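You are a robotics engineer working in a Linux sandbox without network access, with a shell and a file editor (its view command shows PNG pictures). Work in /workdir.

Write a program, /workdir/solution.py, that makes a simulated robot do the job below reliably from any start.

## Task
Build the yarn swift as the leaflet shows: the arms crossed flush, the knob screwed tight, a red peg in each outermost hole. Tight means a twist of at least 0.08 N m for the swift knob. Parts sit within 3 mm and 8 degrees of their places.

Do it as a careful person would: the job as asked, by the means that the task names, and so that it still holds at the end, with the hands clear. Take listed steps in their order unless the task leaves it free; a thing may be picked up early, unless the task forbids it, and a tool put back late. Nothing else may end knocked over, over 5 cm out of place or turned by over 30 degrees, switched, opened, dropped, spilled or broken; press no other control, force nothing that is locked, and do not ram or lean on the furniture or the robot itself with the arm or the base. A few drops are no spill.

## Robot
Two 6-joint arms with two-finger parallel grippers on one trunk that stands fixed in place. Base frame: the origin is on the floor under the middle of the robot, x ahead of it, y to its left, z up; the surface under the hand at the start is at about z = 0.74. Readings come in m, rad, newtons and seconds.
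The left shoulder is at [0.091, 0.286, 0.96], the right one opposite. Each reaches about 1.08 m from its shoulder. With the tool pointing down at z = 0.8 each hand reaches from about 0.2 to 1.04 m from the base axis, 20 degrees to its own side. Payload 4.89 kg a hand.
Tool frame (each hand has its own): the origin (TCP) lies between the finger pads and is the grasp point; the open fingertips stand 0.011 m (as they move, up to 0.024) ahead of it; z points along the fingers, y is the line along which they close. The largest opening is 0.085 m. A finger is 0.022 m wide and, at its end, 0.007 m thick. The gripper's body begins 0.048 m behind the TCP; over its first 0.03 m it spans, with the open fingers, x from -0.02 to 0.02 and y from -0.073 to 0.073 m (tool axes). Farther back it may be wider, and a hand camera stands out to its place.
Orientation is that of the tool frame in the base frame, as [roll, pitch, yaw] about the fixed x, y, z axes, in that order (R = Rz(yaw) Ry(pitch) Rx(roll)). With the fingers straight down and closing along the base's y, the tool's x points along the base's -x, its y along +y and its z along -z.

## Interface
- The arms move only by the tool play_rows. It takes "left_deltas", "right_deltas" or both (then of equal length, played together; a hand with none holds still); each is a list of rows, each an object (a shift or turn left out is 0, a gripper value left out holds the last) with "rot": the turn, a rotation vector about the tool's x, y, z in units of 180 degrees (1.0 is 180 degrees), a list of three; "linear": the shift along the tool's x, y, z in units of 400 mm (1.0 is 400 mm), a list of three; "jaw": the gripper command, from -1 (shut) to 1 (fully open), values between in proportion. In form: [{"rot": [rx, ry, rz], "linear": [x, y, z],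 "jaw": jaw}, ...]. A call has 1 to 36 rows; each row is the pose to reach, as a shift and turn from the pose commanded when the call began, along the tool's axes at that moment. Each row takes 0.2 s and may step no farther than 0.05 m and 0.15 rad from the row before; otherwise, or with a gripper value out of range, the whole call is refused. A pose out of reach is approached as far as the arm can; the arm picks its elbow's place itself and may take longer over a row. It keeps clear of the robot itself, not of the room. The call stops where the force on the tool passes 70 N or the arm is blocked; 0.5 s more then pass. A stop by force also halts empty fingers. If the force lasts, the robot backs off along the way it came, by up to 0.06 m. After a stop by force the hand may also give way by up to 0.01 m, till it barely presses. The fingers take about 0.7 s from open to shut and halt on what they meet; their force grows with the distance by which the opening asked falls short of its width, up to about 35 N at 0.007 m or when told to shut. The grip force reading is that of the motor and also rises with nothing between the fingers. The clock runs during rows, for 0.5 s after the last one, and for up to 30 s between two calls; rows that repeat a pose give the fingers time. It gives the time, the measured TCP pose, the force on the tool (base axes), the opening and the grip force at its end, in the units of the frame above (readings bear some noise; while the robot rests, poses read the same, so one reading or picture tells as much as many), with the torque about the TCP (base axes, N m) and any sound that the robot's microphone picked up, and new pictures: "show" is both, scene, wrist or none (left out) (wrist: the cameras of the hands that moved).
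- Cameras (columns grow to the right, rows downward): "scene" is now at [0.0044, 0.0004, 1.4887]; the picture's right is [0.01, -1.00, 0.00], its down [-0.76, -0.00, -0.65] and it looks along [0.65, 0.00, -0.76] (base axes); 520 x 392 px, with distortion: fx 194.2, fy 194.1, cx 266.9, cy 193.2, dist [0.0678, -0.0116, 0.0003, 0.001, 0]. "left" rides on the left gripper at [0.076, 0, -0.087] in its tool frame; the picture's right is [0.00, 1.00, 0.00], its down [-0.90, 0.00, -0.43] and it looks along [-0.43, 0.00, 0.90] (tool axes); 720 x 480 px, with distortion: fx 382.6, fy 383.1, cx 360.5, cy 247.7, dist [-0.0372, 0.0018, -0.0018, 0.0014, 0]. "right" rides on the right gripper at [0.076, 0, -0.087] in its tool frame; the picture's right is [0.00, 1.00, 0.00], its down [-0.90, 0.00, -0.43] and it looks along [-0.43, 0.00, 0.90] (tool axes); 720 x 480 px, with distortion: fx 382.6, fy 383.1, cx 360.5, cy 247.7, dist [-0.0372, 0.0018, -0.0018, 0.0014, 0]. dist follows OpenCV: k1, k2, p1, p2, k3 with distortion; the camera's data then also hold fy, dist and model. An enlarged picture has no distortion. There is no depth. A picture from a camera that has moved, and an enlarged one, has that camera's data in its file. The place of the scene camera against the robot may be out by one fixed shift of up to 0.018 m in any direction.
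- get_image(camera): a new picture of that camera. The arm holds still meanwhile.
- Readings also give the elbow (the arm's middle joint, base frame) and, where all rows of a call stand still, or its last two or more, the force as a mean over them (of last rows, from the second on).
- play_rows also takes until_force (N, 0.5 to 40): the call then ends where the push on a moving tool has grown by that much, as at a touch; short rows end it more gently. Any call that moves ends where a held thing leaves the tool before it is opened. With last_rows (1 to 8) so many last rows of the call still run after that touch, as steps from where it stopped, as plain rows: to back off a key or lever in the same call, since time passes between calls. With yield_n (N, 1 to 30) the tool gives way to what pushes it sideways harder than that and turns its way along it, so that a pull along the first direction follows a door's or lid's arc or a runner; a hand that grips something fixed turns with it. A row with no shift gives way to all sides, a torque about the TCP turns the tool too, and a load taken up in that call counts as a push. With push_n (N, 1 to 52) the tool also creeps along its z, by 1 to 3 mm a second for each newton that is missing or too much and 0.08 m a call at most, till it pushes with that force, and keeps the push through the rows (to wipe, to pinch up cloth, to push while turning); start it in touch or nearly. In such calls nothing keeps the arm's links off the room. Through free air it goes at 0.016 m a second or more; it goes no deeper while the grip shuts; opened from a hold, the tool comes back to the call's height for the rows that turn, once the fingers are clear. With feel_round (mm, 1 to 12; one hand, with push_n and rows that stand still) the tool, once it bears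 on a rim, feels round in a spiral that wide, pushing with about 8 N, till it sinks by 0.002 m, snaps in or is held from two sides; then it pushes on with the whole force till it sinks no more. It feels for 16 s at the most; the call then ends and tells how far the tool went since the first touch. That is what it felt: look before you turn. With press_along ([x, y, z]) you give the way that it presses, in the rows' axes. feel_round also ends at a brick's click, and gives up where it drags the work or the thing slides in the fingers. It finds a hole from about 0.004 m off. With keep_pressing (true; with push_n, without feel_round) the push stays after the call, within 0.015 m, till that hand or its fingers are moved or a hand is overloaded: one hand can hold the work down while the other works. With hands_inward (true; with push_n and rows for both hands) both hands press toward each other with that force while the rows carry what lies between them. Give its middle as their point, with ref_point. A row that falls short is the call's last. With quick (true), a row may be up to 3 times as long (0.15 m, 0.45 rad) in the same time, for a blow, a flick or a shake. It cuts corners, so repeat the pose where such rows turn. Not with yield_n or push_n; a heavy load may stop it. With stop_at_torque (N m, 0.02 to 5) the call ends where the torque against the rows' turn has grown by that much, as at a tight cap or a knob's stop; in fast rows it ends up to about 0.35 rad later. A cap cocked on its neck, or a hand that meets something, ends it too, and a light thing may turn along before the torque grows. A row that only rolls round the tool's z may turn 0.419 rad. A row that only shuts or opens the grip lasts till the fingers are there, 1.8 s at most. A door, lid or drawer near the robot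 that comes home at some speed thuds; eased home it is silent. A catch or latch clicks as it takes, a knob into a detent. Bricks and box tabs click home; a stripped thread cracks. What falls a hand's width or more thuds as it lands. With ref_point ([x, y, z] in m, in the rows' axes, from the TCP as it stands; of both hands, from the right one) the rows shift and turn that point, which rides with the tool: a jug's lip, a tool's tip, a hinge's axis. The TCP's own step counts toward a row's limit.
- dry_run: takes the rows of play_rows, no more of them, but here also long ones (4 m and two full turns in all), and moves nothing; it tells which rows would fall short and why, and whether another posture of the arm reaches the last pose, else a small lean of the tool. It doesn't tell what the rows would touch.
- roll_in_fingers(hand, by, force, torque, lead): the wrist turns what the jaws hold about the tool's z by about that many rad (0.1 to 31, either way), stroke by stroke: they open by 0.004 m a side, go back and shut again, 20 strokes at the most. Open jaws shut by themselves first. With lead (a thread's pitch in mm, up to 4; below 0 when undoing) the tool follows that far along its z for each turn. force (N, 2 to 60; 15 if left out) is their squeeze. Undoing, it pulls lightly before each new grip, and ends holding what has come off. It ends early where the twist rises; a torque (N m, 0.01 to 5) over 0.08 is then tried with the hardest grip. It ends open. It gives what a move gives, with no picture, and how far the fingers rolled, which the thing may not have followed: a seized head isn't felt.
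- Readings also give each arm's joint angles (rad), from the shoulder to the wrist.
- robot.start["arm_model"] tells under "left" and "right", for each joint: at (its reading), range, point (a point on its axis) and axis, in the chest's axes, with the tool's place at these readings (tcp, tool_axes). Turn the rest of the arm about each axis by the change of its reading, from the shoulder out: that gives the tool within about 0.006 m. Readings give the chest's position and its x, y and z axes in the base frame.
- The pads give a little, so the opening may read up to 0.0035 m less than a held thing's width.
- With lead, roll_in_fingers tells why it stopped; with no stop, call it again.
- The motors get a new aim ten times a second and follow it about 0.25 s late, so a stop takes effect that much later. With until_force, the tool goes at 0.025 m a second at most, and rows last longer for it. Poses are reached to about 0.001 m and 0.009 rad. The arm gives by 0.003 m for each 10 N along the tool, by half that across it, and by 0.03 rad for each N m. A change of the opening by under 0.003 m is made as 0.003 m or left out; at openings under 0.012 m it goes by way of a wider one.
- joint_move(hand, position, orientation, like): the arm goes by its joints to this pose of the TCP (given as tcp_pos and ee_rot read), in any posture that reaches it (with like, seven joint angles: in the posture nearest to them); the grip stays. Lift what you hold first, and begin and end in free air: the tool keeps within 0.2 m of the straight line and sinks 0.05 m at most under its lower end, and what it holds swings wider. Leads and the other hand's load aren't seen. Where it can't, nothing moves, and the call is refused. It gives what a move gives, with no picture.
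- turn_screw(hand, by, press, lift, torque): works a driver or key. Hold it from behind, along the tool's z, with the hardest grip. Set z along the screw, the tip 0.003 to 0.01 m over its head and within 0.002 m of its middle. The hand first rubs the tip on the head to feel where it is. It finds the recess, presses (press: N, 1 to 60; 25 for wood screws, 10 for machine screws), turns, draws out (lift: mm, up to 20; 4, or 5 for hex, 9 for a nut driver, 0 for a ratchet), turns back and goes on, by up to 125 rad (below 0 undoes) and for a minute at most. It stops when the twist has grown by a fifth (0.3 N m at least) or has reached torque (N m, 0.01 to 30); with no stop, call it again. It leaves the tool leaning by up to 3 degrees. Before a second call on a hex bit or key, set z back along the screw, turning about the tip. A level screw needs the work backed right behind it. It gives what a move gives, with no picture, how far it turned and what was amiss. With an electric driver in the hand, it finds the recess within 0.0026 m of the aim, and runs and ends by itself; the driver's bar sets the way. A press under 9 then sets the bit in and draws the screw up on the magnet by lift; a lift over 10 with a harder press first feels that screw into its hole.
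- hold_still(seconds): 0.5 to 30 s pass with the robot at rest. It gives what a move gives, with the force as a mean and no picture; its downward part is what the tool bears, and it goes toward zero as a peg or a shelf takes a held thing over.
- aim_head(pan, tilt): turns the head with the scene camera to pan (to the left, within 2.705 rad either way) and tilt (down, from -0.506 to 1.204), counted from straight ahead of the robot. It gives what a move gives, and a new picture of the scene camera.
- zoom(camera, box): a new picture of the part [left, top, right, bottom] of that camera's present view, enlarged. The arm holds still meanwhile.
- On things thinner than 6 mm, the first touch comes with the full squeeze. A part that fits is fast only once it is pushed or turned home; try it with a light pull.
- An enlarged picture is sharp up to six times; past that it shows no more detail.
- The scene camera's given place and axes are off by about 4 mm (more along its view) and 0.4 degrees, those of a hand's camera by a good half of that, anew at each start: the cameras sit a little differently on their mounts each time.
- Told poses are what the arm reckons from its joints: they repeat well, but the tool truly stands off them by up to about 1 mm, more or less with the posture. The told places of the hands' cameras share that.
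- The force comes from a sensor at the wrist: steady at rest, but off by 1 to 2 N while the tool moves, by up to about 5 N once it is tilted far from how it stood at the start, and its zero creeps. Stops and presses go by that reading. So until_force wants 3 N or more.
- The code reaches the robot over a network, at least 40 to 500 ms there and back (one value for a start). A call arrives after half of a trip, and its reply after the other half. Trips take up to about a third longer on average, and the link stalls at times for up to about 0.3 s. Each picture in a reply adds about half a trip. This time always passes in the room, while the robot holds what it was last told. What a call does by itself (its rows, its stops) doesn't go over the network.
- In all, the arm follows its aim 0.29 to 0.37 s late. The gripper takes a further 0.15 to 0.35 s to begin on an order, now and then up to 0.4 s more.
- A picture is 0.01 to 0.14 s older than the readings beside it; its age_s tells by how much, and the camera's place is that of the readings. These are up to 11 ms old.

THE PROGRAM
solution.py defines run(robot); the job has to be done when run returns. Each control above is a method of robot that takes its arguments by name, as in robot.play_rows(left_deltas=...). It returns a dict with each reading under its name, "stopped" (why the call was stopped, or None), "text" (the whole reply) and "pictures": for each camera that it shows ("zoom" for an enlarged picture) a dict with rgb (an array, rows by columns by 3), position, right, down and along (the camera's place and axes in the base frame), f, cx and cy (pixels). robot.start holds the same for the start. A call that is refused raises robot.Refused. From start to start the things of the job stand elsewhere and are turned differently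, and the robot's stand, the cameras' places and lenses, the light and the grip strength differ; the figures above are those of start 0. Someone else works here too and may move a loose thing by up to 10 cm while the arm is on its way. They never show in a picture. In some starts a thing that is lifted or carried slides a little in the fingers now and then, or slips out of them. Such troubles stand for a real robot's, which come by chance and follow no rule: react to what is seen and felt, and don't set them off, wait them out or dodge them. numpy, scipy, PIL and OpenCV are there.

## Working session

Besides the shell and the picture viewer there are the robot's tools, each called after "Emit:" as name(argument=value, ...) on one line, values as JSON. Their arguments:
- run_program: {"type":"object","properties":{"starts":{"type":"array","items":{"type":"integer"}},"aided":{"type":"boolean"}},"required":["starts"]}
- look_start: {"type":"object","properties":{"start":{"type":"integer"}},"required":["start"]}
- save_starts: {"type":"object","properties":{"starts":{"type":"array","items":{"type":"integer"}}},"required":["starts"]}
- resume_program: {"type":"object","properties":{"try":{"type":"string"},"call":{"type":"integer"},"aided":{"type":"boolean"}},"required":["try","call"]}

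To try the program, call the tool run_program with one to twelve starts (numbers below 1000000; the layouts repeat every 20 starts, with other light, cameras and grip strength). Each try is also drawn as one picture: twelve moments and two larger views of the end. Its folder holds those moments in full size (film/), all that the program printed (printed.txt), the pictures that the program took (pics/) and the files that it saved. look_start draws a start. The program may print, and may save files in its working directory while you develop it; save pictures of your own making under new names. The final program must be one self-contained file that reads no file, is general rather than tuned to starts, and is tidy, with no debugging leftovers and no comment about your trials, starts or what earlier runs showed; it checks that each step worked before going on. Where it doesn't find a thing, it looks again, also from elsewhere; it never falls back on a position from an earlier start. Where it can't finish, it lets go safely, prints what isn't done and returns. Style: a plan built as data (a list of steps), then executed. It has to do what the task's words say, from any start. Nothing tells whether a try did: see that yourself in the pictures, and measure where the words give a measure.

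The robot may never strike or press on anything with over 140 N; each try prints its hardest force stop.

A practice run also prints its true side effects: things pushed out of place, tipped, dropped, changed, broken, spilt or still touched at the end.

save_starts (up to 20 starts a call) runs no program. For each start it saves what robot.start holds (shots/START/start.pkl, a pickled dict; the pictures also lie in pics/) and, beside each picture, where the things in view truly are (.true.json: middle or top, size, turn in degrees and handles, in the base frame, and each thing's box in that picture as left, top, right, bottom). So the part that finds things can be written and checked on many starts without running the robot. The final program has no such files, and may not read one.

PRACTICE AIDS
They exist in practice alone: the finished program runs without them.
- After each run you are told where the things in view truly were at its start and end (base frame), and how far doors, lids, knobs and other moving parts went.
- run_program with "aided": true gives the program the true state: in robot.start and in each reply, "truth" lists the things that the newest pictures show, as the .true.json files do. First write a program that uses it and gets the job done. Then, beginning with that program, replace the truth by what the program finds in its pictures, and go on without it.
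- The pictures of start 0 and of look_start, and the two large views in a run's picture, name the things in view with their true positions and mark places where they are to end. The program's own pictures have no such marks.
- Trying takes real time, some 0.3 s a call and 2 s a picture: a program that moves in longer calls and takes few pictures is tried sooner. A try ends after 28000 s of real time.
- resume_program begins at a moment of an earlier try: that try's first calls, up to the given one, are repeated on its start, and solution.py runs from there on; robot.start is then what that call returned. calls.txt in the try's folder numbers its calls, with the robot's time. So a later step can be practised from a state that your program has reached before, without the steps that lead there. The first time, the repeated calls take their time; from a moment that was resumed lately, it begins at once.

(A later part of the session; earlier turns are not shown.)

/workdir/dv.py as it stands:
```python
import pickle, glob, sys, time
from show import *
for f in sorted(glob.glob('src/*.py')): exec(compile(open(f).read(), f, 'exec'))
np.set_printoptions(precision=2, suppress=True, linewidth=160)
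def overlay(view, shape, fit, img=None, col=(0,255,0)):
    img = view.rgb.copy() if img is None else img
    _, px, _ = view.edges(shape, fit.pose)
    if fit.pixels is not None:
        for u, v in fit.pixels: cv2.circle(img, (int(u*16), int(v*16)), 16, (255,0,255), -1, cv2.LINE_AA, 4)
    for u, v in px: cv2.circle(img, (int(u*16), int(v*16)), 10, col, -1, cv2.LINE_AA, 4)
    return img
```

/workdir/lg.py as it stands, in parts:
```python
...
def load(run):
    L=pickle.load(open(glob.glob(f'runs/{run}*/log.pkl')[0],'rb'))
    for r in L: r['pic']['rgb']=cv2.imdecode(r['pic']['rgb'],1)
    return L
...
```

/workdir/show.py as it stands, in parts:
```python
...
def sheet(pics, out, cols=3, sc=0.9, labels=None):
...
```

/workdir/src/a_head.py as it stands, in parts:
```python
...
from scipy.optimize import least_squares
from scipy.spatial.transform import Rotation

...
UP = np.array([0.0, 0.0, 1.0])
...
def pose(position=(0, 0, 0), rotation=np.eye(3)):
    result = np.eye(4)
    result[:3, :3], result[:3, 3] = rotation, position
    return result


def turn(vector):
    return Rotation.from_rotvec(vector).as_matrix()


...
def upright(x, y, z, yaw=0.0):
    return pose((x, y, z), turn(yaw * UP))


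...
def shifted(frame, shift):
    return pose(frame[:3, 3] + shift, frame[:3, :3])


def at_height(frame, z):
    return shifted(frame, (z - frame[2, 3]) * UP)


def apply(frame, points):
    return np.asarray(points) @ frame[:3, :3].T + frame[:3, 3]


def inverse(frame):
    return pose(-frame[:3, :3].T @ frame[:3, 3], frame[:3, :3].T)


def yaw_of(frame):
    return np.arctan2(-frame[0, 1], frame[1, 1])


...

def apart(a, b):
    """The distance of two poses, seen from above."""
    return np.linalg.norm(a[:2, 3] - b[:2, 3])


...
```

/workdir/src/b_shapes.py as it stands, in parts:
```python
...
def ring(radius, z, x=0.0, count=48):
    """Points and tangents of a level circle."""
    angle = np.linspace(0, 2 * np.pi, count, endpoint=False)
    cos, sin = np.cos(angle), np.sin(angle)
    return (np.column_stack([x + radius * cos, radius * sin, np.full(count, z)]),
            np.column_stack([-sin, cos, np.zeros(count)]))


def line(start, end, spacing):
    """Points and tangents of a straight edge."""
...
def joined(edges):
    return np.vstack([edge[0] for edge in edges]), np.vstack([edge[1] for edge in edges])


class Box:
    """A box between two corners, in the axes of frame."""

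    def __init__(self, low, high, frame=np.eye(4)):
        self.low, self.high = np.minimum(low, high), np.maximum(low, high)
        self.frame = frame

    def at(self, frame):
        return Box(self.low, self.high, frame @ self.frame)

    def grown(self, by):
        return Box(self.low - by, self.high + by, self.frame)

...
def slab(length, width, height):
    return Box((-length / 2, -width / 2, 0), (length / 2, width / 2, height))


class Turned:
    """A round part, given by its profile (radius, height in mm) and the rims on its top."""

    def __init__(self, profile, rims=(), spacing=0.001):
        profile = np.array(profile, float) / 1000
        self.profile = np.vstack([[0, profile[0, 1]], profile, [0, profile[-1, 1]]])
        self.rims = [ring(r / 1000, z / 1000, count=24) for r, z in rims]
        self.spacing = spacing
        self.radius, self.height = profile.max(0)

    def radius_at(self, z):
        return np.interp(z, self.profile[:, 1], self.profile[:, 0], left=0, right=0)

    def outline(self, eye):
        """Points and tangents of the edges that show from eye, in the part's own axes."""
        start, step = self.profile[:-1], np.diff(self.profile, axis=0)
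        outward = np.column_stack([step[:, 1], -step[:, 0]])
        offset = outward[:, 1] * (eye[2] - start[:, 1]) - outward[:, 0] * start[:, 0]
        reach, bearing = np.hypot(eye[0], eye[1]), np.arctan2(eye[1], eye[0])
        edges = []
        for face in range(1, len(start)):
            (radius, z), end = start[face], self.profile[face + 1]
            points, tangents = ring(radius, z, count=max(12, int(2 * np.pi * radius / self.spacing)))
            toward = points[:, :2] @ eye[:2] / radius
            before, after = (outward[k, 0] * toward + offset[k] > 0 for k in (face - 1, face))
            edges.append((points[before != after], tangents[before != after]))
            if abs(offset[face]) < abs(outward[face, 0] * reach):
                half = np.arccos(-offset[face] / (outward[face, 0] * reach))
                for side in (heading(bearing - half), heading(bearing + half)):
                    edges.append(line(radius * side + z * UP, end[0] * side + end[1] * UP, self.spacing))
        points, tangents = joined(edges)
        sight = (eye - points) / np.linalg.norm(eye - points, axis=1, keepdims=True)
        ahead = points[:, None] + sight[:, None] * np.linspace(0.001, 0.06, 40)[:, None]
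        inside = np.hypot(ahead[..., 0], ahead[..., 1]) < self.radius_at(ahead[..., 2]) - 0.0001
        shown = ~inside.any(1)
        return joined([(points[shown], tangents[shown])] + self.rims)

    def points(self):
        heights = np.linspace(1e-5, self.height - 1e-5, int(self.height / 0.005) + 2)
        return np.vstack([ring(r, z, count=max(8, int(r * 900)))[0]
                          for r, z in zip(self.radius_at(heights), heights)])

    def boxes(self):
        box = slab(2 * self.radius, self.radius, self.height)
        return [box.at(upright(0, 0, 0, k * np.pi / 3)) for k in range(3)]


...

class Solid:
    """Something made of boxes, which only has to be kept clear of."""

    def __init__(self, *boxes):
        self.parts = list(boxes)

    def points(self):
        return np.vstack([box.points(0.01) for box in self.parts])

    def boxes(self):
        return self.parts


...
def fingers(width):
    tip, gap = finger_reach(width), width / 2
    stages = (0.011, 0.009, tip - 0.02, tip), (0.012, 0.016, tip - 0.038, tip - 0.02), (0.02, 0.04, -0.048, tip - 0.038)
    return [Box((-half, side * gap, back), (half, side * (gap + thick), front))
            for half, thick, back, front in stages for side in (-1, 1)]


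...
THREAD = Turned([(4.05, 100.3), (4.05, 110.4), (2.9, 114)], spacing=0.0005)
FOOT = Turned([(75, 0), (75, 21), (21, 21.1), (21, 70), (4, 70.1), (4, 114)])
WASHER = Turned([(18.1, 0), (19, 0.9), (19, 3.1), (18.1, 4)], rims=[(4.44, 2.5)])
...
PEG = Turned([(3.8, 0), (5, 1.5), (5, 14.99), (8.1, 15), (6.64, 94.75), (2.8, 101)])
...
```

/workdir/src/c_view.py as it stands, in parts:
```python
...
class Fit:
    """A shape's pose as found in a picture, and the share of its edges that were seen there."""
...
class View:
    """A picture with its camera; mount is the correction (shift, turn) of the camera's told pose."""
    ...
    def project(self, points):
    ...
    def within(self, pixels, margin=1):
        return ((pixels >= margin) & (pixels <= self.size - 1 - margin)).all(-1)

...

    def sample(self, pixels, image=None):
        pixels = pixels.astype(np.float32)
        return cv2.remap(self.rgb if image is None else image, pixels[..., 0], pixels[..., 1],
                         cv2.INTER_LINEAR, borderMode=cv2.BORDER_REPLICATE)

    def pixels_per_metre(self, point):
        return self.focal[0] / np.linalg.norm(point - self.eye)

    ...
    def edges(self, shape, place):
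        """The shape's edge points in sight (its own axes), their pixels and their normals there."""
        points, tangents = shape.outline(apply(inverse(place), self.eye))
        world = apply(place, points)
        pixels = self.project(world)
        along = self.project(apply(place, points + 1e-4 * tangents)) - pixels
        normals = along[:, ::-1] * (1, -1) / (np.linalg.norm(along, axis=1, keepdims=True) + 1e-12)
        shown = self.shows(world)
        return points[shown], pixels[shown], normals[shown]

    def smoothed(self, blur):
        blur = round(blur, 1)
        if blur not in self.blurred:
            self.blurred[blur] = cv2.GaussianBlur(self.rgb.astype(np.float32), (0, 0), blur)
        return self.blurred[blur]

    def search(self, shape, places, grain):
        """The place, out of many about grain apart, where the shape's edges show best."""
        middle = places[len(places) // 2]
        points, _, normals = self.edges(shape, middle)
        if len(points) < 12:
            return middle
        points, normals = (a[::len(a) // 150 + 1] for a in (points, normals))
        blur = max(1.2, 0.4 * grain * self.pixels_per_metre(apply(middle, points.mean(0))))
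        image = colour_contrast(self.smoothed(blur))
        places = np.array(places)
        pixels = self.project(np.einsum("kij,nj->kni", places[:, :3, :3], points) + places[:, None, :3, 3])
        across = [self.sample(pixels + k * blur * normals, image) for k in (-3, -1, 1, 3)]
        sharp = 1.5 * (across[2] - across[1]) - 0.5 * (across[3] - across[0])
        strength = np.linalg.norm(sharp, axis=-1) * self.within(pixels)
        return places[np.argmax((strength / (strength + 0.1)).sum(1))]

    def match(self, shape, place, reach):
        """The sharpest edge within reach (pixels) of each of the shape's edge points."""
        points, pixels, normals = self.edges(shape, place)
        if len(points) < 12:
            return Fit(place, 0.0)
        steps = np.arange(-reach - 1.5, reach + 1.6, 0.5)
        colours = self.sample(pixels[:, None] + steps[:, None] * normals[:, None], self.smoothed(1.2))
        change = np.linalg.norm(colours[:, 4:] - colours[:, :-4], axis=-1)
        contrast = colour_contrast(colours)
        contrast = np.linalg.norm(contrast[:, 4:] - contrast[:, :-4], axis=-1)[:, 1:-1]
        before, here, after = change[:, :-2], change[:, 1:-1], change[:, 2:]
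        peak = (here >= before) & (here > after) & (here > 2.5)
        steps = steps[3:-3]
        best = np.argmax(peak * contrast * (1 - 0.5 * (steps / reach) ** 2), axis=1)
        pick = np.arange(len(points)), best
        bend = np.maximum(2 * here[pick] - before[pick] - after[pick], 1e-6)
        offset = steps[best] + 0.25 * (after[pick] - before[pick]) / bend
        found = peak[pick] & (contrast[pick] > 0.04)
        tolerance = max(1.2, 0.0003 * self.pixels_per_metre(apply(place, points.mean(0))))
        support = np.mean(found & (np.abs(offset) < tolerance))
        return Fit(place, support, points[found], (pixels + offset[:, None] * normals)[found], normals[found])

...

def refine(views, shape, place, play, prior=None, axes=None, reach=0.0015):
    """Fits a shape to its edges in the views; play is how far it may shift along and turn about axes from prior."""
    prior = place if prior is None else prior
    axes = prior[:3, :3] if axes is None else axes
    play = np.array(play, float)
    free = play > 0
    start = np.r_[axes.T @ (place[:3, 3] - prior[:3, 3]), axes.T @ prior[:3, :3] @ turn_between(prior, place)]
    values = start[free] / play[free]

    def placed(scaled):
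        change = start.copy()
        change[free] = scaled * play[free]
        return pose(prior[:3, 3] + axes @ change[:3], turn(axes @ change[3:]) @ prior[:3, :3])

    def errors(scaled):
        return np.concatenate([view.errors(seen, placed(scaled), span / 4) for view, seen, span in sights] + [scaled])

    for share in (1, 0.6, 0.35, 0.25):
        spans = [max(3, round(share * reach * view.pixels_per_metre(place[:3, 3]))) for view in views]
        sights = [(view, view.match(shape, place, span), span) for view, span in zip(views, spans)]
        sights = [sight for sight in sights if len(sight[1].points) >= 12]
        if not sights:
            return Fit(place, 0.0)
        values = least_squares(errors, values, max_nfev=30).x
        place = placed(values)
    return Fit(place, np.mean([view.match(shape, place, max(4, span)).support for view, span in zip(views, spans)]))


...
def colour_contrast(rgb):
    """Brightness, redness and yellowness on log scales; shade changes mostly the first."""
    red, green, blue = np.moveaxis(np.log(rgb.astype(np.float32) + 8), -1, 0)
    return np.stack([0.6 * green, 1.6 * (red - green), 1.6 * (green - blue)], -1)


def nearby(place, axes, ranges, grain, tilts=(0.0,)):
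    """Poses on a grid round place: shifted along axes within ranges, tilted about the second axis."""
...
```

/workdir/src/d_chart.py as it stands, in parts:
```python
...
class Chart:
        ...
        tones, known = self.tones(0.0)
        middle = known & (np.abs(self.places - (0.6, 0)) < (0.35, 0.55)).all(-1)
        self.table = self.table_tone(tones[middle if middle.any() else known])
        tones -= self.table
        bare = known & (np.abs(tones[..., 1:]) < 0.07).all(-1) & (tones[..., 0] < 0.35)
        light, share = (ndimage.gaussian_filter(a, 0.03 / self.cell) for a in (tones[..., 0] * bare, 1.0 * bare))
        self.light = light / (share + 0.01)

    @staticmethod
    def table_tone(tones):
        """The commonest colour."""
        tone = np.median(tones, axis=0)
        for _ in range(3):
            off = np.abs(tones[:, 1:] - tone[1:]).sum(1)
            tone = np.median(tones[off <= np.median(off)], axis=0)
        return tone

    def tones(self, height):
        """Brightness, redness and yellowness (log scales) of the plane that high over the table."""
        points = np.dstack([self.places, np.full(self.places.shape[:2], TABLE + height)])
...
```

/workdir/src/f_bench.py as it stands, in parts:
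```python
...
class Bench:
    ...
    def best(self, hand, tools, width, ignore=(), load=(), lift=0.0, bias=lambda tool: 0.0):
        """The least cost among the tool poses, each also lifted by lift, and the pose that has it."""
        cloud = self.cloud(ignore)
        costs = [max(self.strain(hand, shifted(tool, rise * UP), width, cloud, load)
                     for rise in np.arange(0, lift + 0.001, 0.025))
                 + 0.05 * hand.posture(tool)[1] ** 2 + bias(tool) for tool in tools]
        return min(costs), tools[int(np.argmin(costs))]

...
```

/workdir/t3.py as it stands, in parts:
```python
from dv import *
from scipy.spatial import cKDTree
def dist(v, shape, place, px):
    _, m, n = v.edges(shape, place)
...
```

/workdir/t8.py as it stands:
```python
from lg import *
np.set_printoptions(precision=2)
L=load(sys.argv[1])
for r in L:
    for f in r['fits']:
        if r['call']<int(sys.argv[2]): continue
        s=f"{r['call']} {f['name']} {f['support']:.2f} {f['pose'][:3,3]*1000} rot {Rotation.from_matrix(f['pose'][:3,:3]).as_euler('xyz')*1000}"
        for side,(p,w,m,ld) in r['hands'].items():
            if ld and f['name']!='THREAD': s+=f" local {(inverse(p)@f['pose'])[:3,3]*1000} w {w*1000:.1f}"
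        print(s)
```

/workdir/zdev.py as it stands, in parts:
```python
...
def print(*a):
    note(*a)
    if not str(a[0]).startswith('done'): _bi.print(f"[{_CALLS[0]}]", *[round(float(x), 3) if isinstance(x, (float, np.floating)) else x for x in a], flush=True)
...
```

View /workdir/pics/a.png

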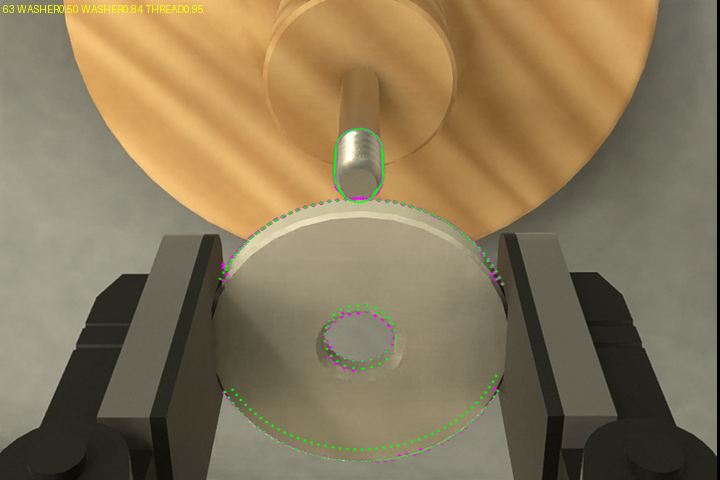

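```bash
cd /workdir; python lg.py 017_start48 -c 170,171,194,195;  python t8.py 017_start48 165 | sed -n 1,16p | cut -c1-160
```

```text
170 PEG 0.86 [482.76 187.56 845.13] rot [  -8.28    2.19 2227.  ] local [ 0.57 -0.15 72.16] w 15.7
170 PEG 0.86 [483.08 187.38 844.31] rot [  -8.13    3.2  2226.99] local [ 0.21 -0.16 72.99] w 15.7
171 PEG 0.86 [482.76 187.56 845.13] rot [  -8.28    2.19 2227.  ] local [ 0.57 -0.15 72.16] w 15.7
171 PEG 0.86 [483.08 187.38 844.31] rot [  -8.13    3.2  2226.99] local [ 0.21 -0.16 72.99] w 15.7
171 SLAT 0.48 [585.48  51.9  813.56] rot [  -7.15    3.38 2219.8 ] local [-151.99  -75.43  103.92] w 15.7
183 PEG 0.78 [620.26 278.95 749.39] rot [   0.    0. 1860.]
194 PEG 0.74 [689.24 -81.98 844.86] rot [  -3.15   -2.15 1876.99] local [ 1.43  0.37 71.04] w 15.7
194 PEG 0.79 [689.95 -82.76 841.94] rot [  -1.07  -16.54 1877.02] local [ 0.36  0.34 73.96] w 15.7
195 PEG 0.74 [689.24 -81.98 844.86] rot [  -3.15   -2.15 1876.99] local [ 1.43  0.37 71.04] w 15.7
195 PEG 0.79 [689.95 -82.76 841.94] rot [  -1.07  -16.54 1877.02] local [ 0.36  0.34 73.96] w 15.7
195 SLAT 0.65 [586.14  52.89 813.71] rot [   1.81    1.04 2217.23] local [170.2   17.57 102.81] w 15.7
207 PEG 0.82 [605.95 327.19 749.38] rot [   0.    0. 1860.]
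215 PEG 0.84 [721.47 155.49 845.23] rot [  -4.08    2.13 2047.  ] local [ 0.82 -0.09 71.47] w 15.7
215 PEG 0.85 [721.66 155.38 844.85] rot [  -7.03    6.6  2046.95] local [ 0.6  -0.08 71.85] w 15.7
216 PEG 0.84 [721.47 155.49 845.23] rot [  -4.08    2.13 2047.  ] local [ 0.82 -0.09 71.47] w 15.7
216 PEG 0.85 [721.66 155.38 844.85] rot [  -7.03    6.6  2046.95] local [ 0.6  -0.08 71.85] w 15.7
```

View /workdir/pics/a.png

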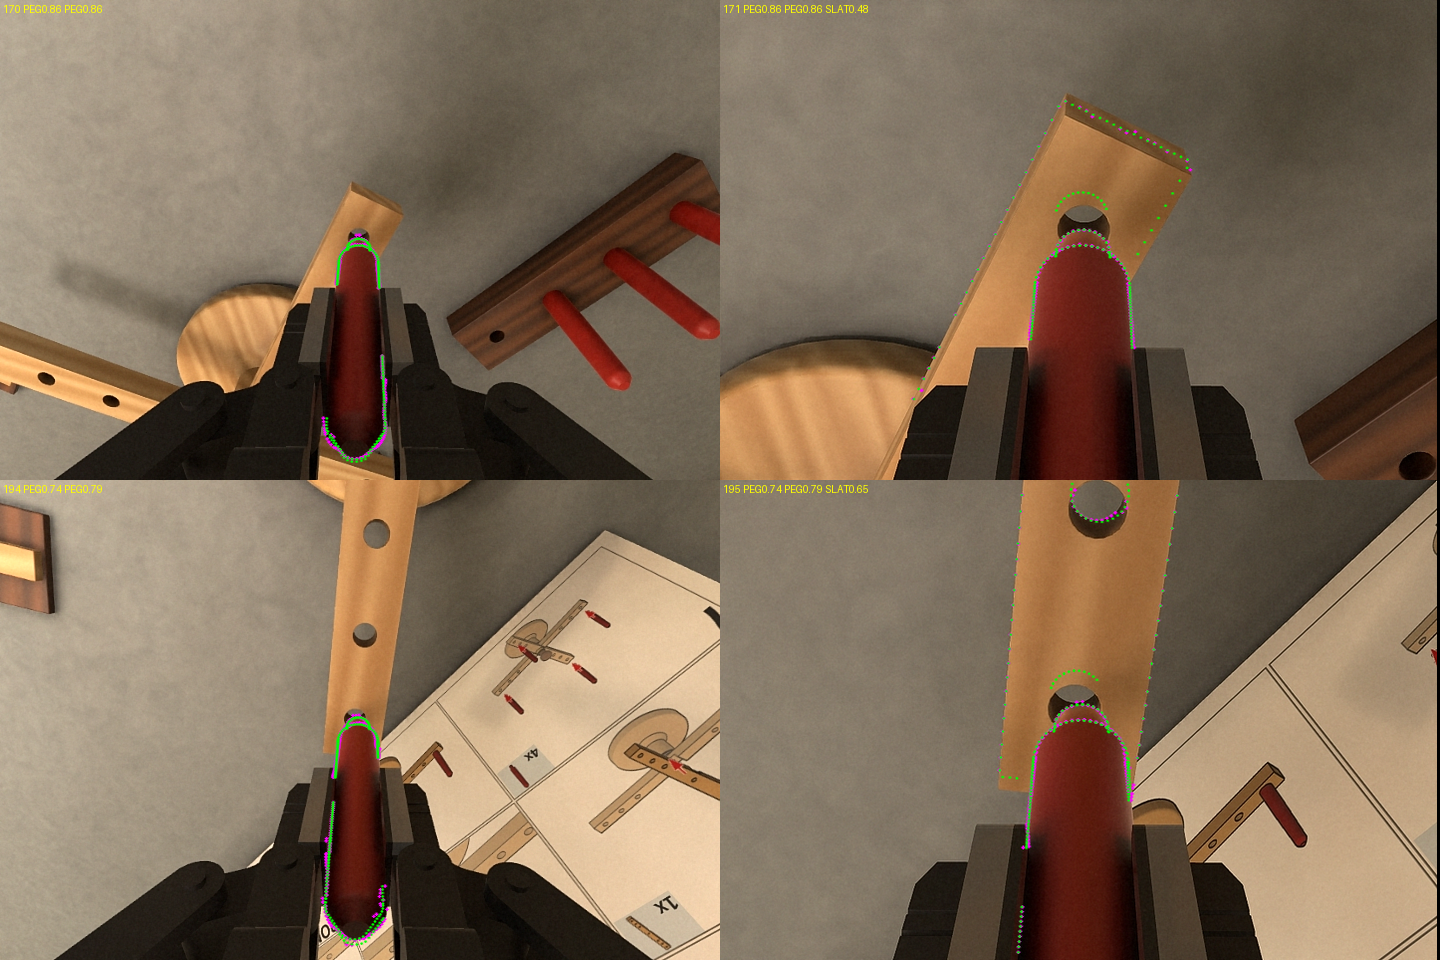

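```bash
cd /workdir; grep -h mounts runs/017*/notes.txt; python t8.py 017_start48 0 | grep -E "THREAD|DISC" | cut -c1-70; python - <<'EOF'
from lg import *
L=load('017_start48')
for r in L:
    for f in r['fits']:
        if f['name']=='SLAT' and r['call']>160: print(r['call'], f['start'][:3,3]*1000, f['pose'][:3,3]*1000, yaw_of(f['start']), yaw_of(f['pose']))
EOF
```

```text
[255] mounts [-0.682 -2.722  0.153 -2.624  3.845 -3.258] [ 0.155 -1.429  3.084  0.385  1.436 -2.245]
[96] mounts [-2.04  -2.061  2.609 -3.326  4.418 -1.988] [ 0.644  0.556  1.764  2.072  1.387 -1.572]
[259] mounts [ 1.127  0.543 -5.114 -6.842  5.218  2.262] [ 0.594  0.943 -0.765  1.125  1.214 -3.171]
[251] mounts [-1.967 -2.334 -0.419 -5.123  1.139  0.182] [-1.753  0.098 -2.829 -5.321  3.487 -2.509]
[281] mounts [-0.017 -0.284  1.659 -3.855  4.884 -0.638] [-1.391 -0.48  -1.329 -0.691  2.204  1.018]
[90] mounts [-0.632 -1.559 -4.806 -2.375  3.048 -0.746] [ -1.264   0.51    4.498 -10.095   3.538   0.932]
[251] mounts [ 0.783 -0.843  5.803  1.723  0.663 -0.97 ] [ 1.327 -0.311  1.532 -5.84  -1.807 -1.965]
[168] mounts [-0.493 -0.854  1.131  0.599  2.418 -1.425] [ 0.709 -2.852 -0.007  0.425  1.613 -1.516]
11 DISC 1.00 [585.8   51.14 744.86] rot [0. 0. 0.]
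11 DISC 1.00 [585.81  51.14 744.84] rot [0. 0. 0.]
11 DISC 1.00 [587.28  51.38 739.14] rot [0. 0. 0.]
13 DISC 1.00 [586.59  53.18 746.05] rot [0. 0. 0.]
13 DISC 1.00 [587.37  51.8  740.33] rot [0. 0. 0.]
14 THREAD 0.90 [586.32  50.86 740.  ] rot [0. 0. 0.]
14 THREAD 1.00 [587.36  51.76 740.  ] rot [0. 0. 0.]
16 DISC 1.00 [585.7   51.48 745.76] rot [0. 0. 0.]
16 DISC 1.00 [587.25  51.83 740.06] rot [0. 0. 0.]
17 THREAD 0.86 [588.23  50.57 740.  ] rot [0. 0. 0.]
17 THREAD 0.90 [587.35  51.78 740.  ] rot [0. 0. 0.]
19 DISC 1.00 [587.19  50.26 745.98] rot [0. 0. 0.]
19 DISC 1.00 [587.23  51.86 740.24] rot [0. 0. 0.]
20 THREAD 0.85 [589.04  52.28 740.  ] rot [0. 0. 0.]
20 THREAD 1.00 [587.39  51.83 740.  ] rot [0. 0. 0.]
23 DISC 1.00 [584.3   50.35 739.95] rot [0. 0. 0.]
23 DISC 1.00 [584.29  50.34 739.97] rot [0. 0. 0.]
23 DISC 1.00 [586.01  52.   739.17] rot [0. 0. 0.]
25 DISC 1.00 [583.94  52.56 741.05] rot [0. 0. 0.]
25 DISC 1.00 [585.81  51.81 740.17] rot [0. 0. 0.]
26 THREAD 0.89 [584.62  51.89 740.  ] rot [0. 0. 0.]
26 THREAD 1.00 [585.93  51.97 740.  ] rot [0. 0. 0.]
28 DISC 1.00 [584.59  50.26 740.89] rot [0. 0. 0.]
28 DISC 1.00 [585.86  51.89 740.  ] rot [0. 0. 0.]
29 THREAD 0.88 [585.64  50.58 740.  ] rot [0. 0. 0.]
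29 THREAD 1.00 [585.89  51.91 740.  ] rot [0. 0. 0.]
31 DISC 1.00 [586.92  50.35 740.93] rot [0. 0. 0.]
31 DISC 1.00 [585.71  51.98 740.04] rot [0. 0. 0.]
32 THREAD 0.97 [587.16  51.41 740.  ] rot [0. 0. 0.]
32 THREAD 1.00 [585.94  51.99 740.  ] rot [0. 0. 0.]
47 THREAD 0.75 [585.9  51.8 740. ] rot [0. 0. 0.]
73 THREAD 0.93 [587.31  51.92 740.  ] rot [0. 0. 0.]
97 THREAD 0.98 [585.9   51.91 740.  ] rot [0. 0. 0.]
118 THREAD 0.99 [586.02  52.15 740.  ] rot [0. 0. 0.]
139 THREAD 0.92 [586.25  52.22 740.  ] rot [0. 0. 0.]
171 [586.25  52.22 814.  ] [585.48  51.9  813.56] 2.2264050166452676 2.2198193694668706
195 [586.25  52.22 814.  ] [586.14  52.89 813.71] 2.219819369466871 2.217227085713865
216 [586.25  52.22 814.  ] [587.03  51.6  814.82] 0.6344307589189687 0.6371096622869937
242 [586.25  52.22 814.  ] [587.33  51.97 814.12] 0.6491096622869941 0.6426022316044132
```

```bash
cd /workdir; f(){ grep -E "^($2) " runs/017_start$1/trace.txt | cut -d']' -f1 ; echo; }; f 44 "98|99|100"; f 47 "42|43|44|45"; f 47 "74|75|76|77"; f 50 "105|106|107";  f 50 "148|149|150"; python lg.py 017_start50 -c 151,153,161,163
```

```text
98 252.4 play r [0.5168, -0.2194, 0.7665
99 254.3 play r [0.5162, -0.2191, 0.7967
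100 256.6 play r [0.5162, -0.2192, 0.9075

42 92.8 play l [0.7048, 0.0605, 0.8111
43 94.8 play l [0.7049, 0.0605, 0.8114
44 96.3 play l [0.7044, 0.0609, 0.8259
45 98.0 play l [0.705, 0.0607, 0.8859

74 153.4 play l [0.7188, -0.1001, 0.8345
75 157.9 play l [0.7189, -0.1002, 0.7746
76 160.5 play l [0.7189, -0.1003, 0.7746
77 162.1 play l [0.7191, -0.1, 0.8045

105 217.6 play r [0.6153, -0.2921, 0.7664
106 219.2 play r [0.6154, -0.2921, 0.7965
107 220.7 play r [0.6161, -0.2921, 0.8759

148 294.8 play r [0.6937, -0.1407, 0.796
149 296.8 play r [0.6936, -0.1405, 0.8958
150 298.2 play r [0.6683, -0.096, 0.9013
```

View /workdir/pics/a.png

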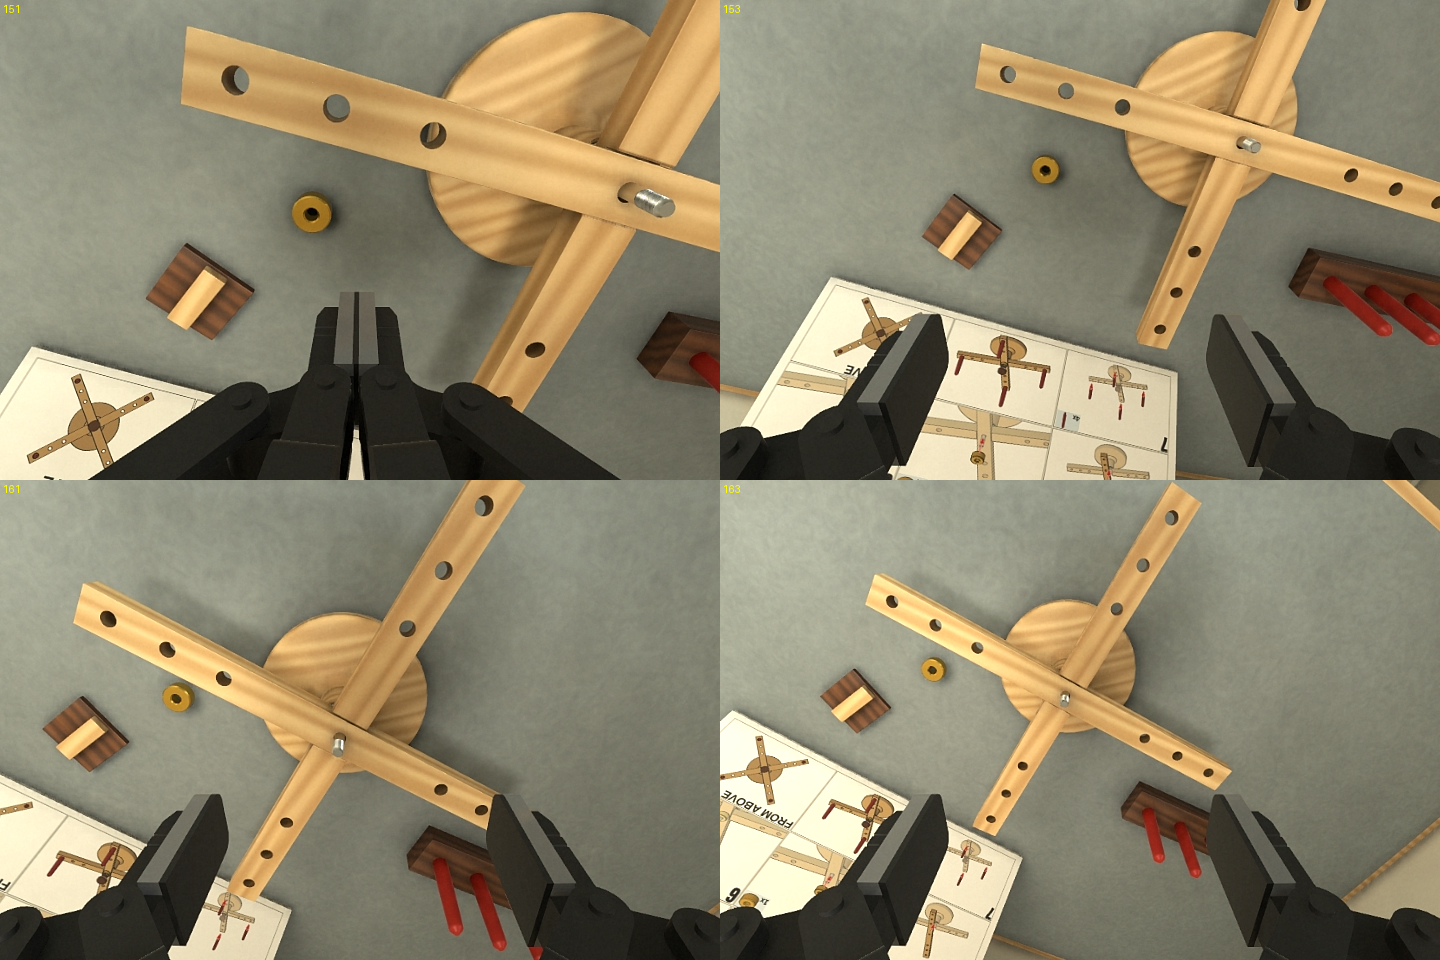

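```bash
cd /workdir; python - <<'EOF'
from lg import *
for run in sorted(glob.glob('runs/017*')):
    L=pickle.load(open(run+'/log.pkl','rb'))
    last={}
    out=[]
    for r in L:
        for t in (r['truth'] or []):
            if not last and not out: pass
            key=t.get('id') or t.get('name')
            if 'arm' in key or 'red' in key: continue
            p=np.array(t.get('middle') or t.get('top'))
            if key in last and np.linalg.norm(p[:2]-last[key][:2])>0.008 and p[2]<0.8: out.append(f"{r['call']}:{key[-6:]} {(p-last[key])*1000}")
            last[key]=p
    print(run[-2:],out)
s=pickle.load(open('shots/0/start.pkl','rb'))
m=s['arm_model']['left']
for k,v in m.items(): print(k,np.round(np.array(v,float),4).tolist())
print([k for k in s])
EOF
```

```text
Traceback (most recent call last):
  File "<stdin>", line 12, in <module>
IndexError: too many indices for array: array is 0-dimensional, but 1 were indexed
```

```bash
cd /workdir; python - <<'EOF'
from lg import *
L=pickle.load(open('runs/017_start40/log.pkl','rb'))
print([r['truth'] for r in L if r['truth']][0][:2] if isinstance([r['truth'] for r in L if r['truth']][0],list) else str([r['truth'] for r in L if r['truth']][0])[:900])
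s=pickle.load(open('shots/0/start.pkl','rb'))
m=s['arm_model']['left']
for k,v in m.items(): print(k,v)
print([k for k in s])
EOF
```

```text
[{'name': 'swift foot', 'centre': [0.772, 0.075, 0.797], 'size': [0.15, 0.15, 0.114], 'yaw': 93.0, 'tilt': 0, 'foot_top_z': [0.74, 0.854]}, {'name': 'white glide washer', 'centre': [0.732, -0.272, 0.755], 'size': [0.038, 0.038, 0.004], 'yaw': -114.0, 'tilt': 0, 'foot_top_z': [0.753, 0.757]}]
at [-0.23021, 0.04468, 0.0, 1.67674, 1.72159, 1.57045, -0.23003]
range [[-2.96706, 2.96706], [-1.65806, 1.95477], [0.0, 0.0], [0.03491, 2.86234], [-1.15192, 4.76475], [-2.96706, 2.96706], [-3.05433, 3.05433]]
point [[0.06, 0.42, 0.0], [0.0915, 0.2856, 0.0], [0.0915, 0.2856, 0.0], [0.0801, 0.4175, 0.4246], [0.4574, 0.5059, 0.3658], [0.4864, 0.3823, 0.3658], [0.5838, 0.405, 0.2658]]
axis [[0.0, 0.0, -1.0], [-0.2281, 0.9736, 0.0], [0.0, 0.0, 0.0], [-0.2281, 0.9736, 0.0], [0.2281, -0.9736, 0.0], [0.9736, 0.2281, 0.0001], [-0.0002, 0.0004, 1.0]]
slides [False, False, False, False, False, False, False]
tcp [0.5838, 0.405, 0.1237]
tool_axes [[-1.0, -0.0001, -0.0002], [-0.0001, 1.0, -0.0004], [0.0002, -0.0004, -1.0]]
['stopped', 'text', 't', 'left_tcp_pos', 'left_ee_rot', 'left_force', 'left_wrist_torque', 'left_width', 'left_grip_force', 'left_joint angles', 'left_elbow', 'right_tcp_pos', 'right_ee_rot', 'right_force', 'right_wrist_torque', 'right_width', 'right_grip_force', 'right_joint angles', 'right_elbow', 'chest position', 'chest axes', 'head pan, tilt', 'pictures', 'arm_model']
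```

```bash
cd /workdir; python - <<'EOF'
from lg import *
for run in sorted(glob.glob('runs/017*')):
    L=pickle.load(open(run+'/log.pkl','rb'))
    last={}
    out=[]
    for r in L:
        for t in (r['truth'] or []):
            key=t['name']
            if 'arm' in key or 'red' in key: continue
            p=np.array(t['centre'])
            if key in last and np.linalg.norm(p[:2]-last[key][:2])>0.008 and p[2]<0.8: out.append(f"{r['call']}:{key[-6:]} {(p-last[key])*1000}")
            last[key]=p
    print(run[-2:],out)
s=pickle.load(open('shots/0/start.pkl','rb'))
m=s['arm_model']['right']
for k,v in m.items(): print(k,v)
EOF
```

```text
40 ['53:t foot [-266.  -79.    0.]']
41 ['51:t foot [-64.   4.   0.]']
42 ['51:t foot [-55.  17.   0.]']
43 ['13:t foot [-19. -26.   0.]', '14:t foot [-35. -49.   0.]']
44 ['49:t foot [-67.  41.   0.]']
47 ['70:t foot [-109.  129.    0.]']
48 []
50 ['51:t foot [-70.   6.   0.]', '151:collar [-7. 17.  0.]']
at [0.33737, 0.19129, 0.0, 1.55142, 1.74306, 1.57219, 0.33807]
range [[-2.96706, 2.96706], [-1.65806, 1.95477], [0.0, 0.0], [0.03491, 2.86234], [-1.15192, 4.76475], [-2.96706, 2.96706], [-3.05433, 3.05433]]
point [[0.06, -0.42, 0.0], [0.0143, -0.2898, 0.0], [0.0143, -0.2898, 0.0], [0.1339, -0.3866, 0.4172], [0.4984, -0.2588, 0.3502], [0.4563, -0.1389, 0.3502], [0.5507, -0.1059, 0.2502]]
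axis [[0.0, 0.0, 1.0], [-0.3311, 0.9436, 0.0], [0.0, 0.0, 0.0], [-0.3311, 0.9436, 0.0], [0.3311, -0.9436, 0.0], [-0.9436, -0.3311, -0.0003], [0.0007, -0.0012, -1.0]]
slides [False, False, False, False, False, False, False]
tcp [0.5508, -0.1061, 0.1082]
tool_axes [[-1.0, 0.0007, -0.0007], [0.0007, 1.0, -0.0012], [0.0007, -0.0012, -1.0]]
```

```bash
cd /workdir; cp -r src src_v1; python - <<'EOF'
def sub(path, old, new):
    s=open(path).read()
    assert s.count(old)==1, (path, s.count(old), old)
    open(path,'w').write(s.replace(old,new))
def between(path, a, b, new):
    s=open(path).read()
    i=s.index(a); j=s.index(b,i) if b else len(s)
    open(path,'w').write(s[:i]+new+s[j:])

h='src/a_head.py'
sub(h,"from scipy.spatial.transform import Rotation","from scipy.spatial import cKDTree\nfrom scipy.spatial.transform import Rotation")
sub(h,'''def at_height(frame, z):''','''def backed(tool, by):
    """The tool pose drawn back along its fingers."""
    return shifted(tool, -by * tool[:3, 2])


def at_height(frame, z):''')
sub(h,'''def apart(a, b):''','''def unit(vectors):
    return vectors / (np.linalg.norm(vectors, axis=-1, keepdims=True) + 1e-12)


def pointing(axis):
    """A rotation that takes the z axis to this direction."""
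    bearing, tilt = np.arctan2(axis[1], axis[0]), np.arccos(np.clip(axis[2], -1, 1))
    return turn(bearing * UP) @ turn((0, tilt, 0))


def apart(a, b):''')

b='src/b_shapes.py'
sub(b,'''class Box:''','''def unhidden(edges, eye, inside):
    """Those of the edge points, with their tangents, that the shape's own inside does not hide from eye."""
    points, tangents = edges
    ahead = points[:, None] + unit(eye - points)[:, None] * np.linspace(0.001, 0.06, 40)[:, None]
    shown = ~inside(ahead).any(1)
    return points[shown], tangents[shown]


class Box:''')
sub(b,'''    """A round part, given by its profile (radius, height in mm) and the rims on its top."""

    def __init__(self, profile, rims=(), spacing=0.001):''','''    """A round part, given by its profile and the rims on its top, each as (radius, height) in mm."""

    def __init__(self, profile, rims=(), spacing=0.001, stepped=False):''')
sub(b,'''        self.radius, self.height = profile.max(0)
''','''        self.radius, self.height = profile.max(0)
        self.tiers = profile[1::2] if stepped else [profile.max(0)]
''')
sub(b,'''    def outline(self, eye):
        """Points and tangents of the edges that show''','''    def inside(self, points):
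        return np.hypot(points[..., 0], points[..., 1]) < self.radius_at(points[..., 2]) - 0.0001

    def outline(self, eye):
        """Points and tangents of the edges that show''')
between(b,"        points, tangents = joined(edges)\n        sight =","    def points(self):\n        heights","        return joined([unhidden(joined(edges), eye, self.inside)] + self.rims)\n\n")
between(b,"        box = slab(2 * self.radius","class Solid:",'''        return [slab(2 * radius, radius, top).at(upright(0, 0, 0, k * np.pi / 3))
                for radius, top in self.tiers for k in range(3)]


class Slat:
    """A swift arm; keep chooses the edges to use by their place along it."""
    length, width, height, notch = 0.38, 0.028, 0.016, 0.0292
    holes, hole_radius, bore_radius = (0.09, 0.13, 0.17), 0.00525, 0.00445

    def __init__(self, notch_up, keep=np.isfinite, spacing=0.003):
        self.notch_up = notch_up
        side, half, gap, floor = self.width / 2, self.length / 2, self.notch / 2, self.height / 2
        cut, whole = (self.height, 0) if notch_up else (0, self.height)
        corners = [(half, whole), (half, cut), (gap, cut), (gap, floor)]
        corners += [(-x, z) for x, z in corners[::-1]]
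        edges = [line((x, y, z), (next_x, y, next_z), spacing) for y in (-side, side)
                 for (x, z), (next_x, next_z) in zip(corners, corners[1:] + corners[:1])]
        edges += [line((x, -side, z), (x, side, z), spacing / 2) for x, z in corners if z != floor]
        edges += [ring(self.hole_radius, z, sign * x, 28) for x in self.holes for sign in (-1, 1) for z in (cut, whole)]
        edges += [ring(self.bore_radius, z, count=28) for z in (floor, whole)]
        points, tangents = joined(edges)
        self.edges = points[keep(points[:, 0])], tangents[keep(points[:, 0])]

    def part(self, keep, spacing=0.002):
        return Slat(self.notch_up, keep, spacing)

    def inside(self, points):
        x, y, z = np.abs(points[..., 0]), points[..., 1], points[..., 2] - self.height / 2
        solid = (x < self.length / 2) & (np.abs(y) < self.width / 2) & (np.abs(z) < self.height / 2)
        solid &= (x > self.notch / 2) | ((z > 0) != self.notch_up)
        for middle in self.holes:
            solid &= np.hypot(x - middle, y) > self.hole_radius
        return solid & (np.hypot(x, y) > self.bore_radius)

    def outline(self, eye):
        return unhidden(self.edges, eye, self.inside)

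    def points(self):
        return self.boxes()[0].points(0.008)

    def boxes(self):
        return [slab(self.length, self.width, self.height)]


''')
sub(b,"(4, 70.1), (4, 114)])","(4, 70.1), (4, 114)], stepped=True)")

c='src/c_view.py'
between(c,"    def search(self, shape, places, grain):","    def match(self",'''    def scores(self, shape, places, grain):
        """How well the shape's edges show at each of many places that are about grain apart."""
        middle = places[len(places) // 2]
        points, _, normals = self.edges(shape, middle)
        if len(points) < 12:
            return np.zeros(len(places))
        points, normals = (a[::len(a) // 150 + 1] for a in (points, normals))
        blur = max(1.2, 0.4 * grain * self.pixels_per_metre(apply(middle, points.mean(0))))
        image = self.smoothed(blur, contrast=True)
        pixels = self.project(np.einsum("kij,nj->kni", places[:, :3, :3], points) + places[:, None, :3, 3])
        across = [self.sample(pixels + k * blur * normals, image) for k in (-3, -1, 1, 3)]
        sharp = 1.5 * (across[2] - across[1]) - 0.5 * (across[3] - across[0])
        strength = np.linalg.norm(sharp, axis=-1) * self.within(pixels)
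        return (strength / (strength + 0.1)).mean(1)

''')
between(c,"    def smoothed(self, blur):","    def scores(",'''    def smoothed(self, blur, contrast=False):
        key = round(blur, 1 if blur < 2 else 0), contrast
        if key not in self.blurred:
            image = cv2.GaussianBlur(self.rgb.astype(np.float32), (0, 0), key[0])
            self.blurred[key] = colour_contrast(image) if contrast else image
        return self.blurred[key]

''')
sub(c,'''def refine(views,''','''def search(views, shape, places, grain):
    """The place, out of many about grain apart, where the shape's edges show best."""
    places = np.array(places)
    scores = np.mean([view.scores(shape, places, grain) for view in views], axis=0)
    return Fit(places[np.argmax(scores) if scores.any() else len(places) // 2], scores.max())


def refine(views,''')
sub(c,'''    def sample(self, pixels, image=None):
        pixels = pixels.astype(np.float32)
        return cv2.remap(self.rgb if image is None else image, pixels[..., 0], pixels[..., 1],
                         cv2.INTER_LINEAR, borderMode=cv2.BORDER_REPLICATE)''','''    @staticmethod
    def sample(pixels, image):
        pixels = pixels.astype(np.float32)
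        return cv2.remap(image, pixels[..., 0], pixels[..., 1], cv2.INTER_LINEAR, borderMode=cv2.BORDER_REPLICATE)''')
sub(c,"normals = along[:, ::-1] * (1, -1) / (np.linalg.norm(along, axis=1, keepdims=True) + 1e-12)","normals = unit(along[:, ::-1] * (1, -1))")
EOF
cat > t10.py <<'EOF'
# arm-end fits in logged peg views with the new slat model
from lg import *
np.set_printoptions(precision=2)
pics=[];lab=[]
for run in sys.argv[1:]:
    L=load(run)
    for i,r in enumerate(L):
        fs=[f for f in r['fits'] if f['name']=='SLAT']
        if not fs or not r['hands']: continue
        for side,(p,w,m,ld) in r['hands'].items():
            if ld and ld[0].startswith('peg'):
                start=fs[0]['start']; sgn=np.sign(apply(inverse(start),p[:3,3])[0])
                scr=[f.grown(0.001).at(p) for f in fingers(w)]+[b.grown(0.001).at(p@ld[1]) for b in PEG.boxes()]
                v=View(r['pic'],m,scr); v0=View(L[i-1]['pic'],m,scr)
                sh=Slat(True,lambda x: x*sgn>0.07,0.002)
                hole=pose((sgn*.17,0,.016))
                s=search([v],sh,nearby(start,start[:3,:3],(.008,.008,0),.0008),.0008).pose
                f=refine([v],sh,s,(.003,.003,.0007,.005,.005,.01))
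                g=refine([v,v0],sh,f.pose,(.003,.003,.005,.005,.005,.01))
                H=lambda q:(q@hole)[:3,3]*1000
                print(run[-2:],r['call'],round(f.support,2),'new-prior',H(f.pose)-H(start),'old-new',H(fs[0]['pose'])-H(f.pose),'zfree',round(g.support,2),H(g.pose)-H(f.pose))
                pics.append(overlay(v,sh,v.match(sh,f.pose,4))); lab.append(f"{run} {r['call']}")
sheet(pics[-6:],'pics/a.png',cols=3,sc=.8,labels=lab[-6:])
EOF
python t10.py 017_start40 017_start42 017_start43 017_start44 017_start48
```

```text
40 178 0.99 new-prior [-0.43 -1.14 -1.09] old-new [-0.02  0.15  0.08] zfree 0.97 [ 0.01 -0.12 -0.25]
40 200 1.0 new-prior [-0.39  0.47  0.3 ] old-new [-0.03 -0.08 -0.06] zfree 0.99 [-0.09  0.01  0.14]
40 222 0.94 new-prior [ 1.72 -0.09 -1.39] old-new [-0.15 -0.03 -0.08] zfree 0.92 [ 0.05 -0.02 -0.1 ]
40 248 1.0 new-prior [ 0.21 -0.33 -0.85] old-new [-0.09  0.02  0.15] zfree 0.98 [ 0.04 -0.01 -0.11]
42 184 0.92 new-prior [ 0.12 -0.14 -1.  ] old-new [ 0.04 -0.05 -0.21] zfree 0.84 [ 0.15 -0.11 -0.66]
42 208 0.85 new-prior [ 0.2  -0.25  0.48] old-new [-0.13  0.03  0.21] zfree 0.81 [-0.06  0.01  0.1 ]
42 228 0.99 new-prior [ 0.58 -0.4  -1.31] old-new [-0.05  0.06  0.09] zfree 0.99 [ 0.04 -0.03 -0.19]
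42 250 0.99 new-prior [ 0.37 -0.03 -0.68] old-new [-0.11  0.09  0.24] zfree 0.96 [ 0.01 -0.03 -0.15]
43 176 1.0 new-prior [ 1.16 -0.37 -0.94] old-new [-0.12  0.04  0.03] zfree 0.99 [ 0.07 -0.04 -0.16]
43 199 1.0 new-prior [-0.01  0.18  0.29] old-new [-0.13  0.07  0.23] zfree 0.96 [ 0.01 -0.02 -0.04]
43 222 0.94 new-prior [-0.24  0.61 -1.03] old-new [-0.05  0.    0.06] zfree 0.88 [ 0.03 -0.   -0.1 ]
43 245 0.93 new-prior [-0.35  0.4  -0.07] old-new [ 0.02 -0.04 -0.09] zfree 0.86 [ 0.02 -0.02 -0.11]
44 202 1.0 new-prior [ 0.02 -0.29 -1.26] old-new [-0.02  0.03 -0.1 ] zfree 0.96 [ 0.   -0.01 -0.13]
44 227 0.92 new-prior [ 0.62 -0.77  0.35] old-new [-0.86  0.58  0.92] zfree 0.85 [-0.   -0.03 -0.07]
44 250 0.99 new-prior [ 0.63 -0.48 -1.24] old-new [-0.01 -0.   -0.1 ] zfree 0.88 [ 0.08  0.02 -0.27]
44 274 0.88 new-prior [ 0.3  -0.31 -0.58] old-new [-0.2  -0.    0.36] zfree 0.86 [ 0.01 -0.01 -0.1 ]
48 171 0.91 new-prior [ 2.76 -0.62 -0.7 ] old-new [-2.76  0.95 -0.31] zfree 0.85 [ 0.15 -0.08 -0.61]
48 195 0.99 new-prior [ 1.41 -2.03 -0.04] old-new [-1.85  2.46 -0.08] zfree 0.96 [-0.03  0.03  0.06]
48 216 1.0 new-prior [ 0.73 -0.26 -1.45] old-new [-0.03  0.06  0.19] zfree 0.99 [ 0.05 -0.05 -0.23]
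48 242 0.98 new-prior [ 0.54  0.51 -0.81] old-new [-0.13  0.02  0.28] zfree 0.96 [ 0.01 -0.03 -0.13]
```

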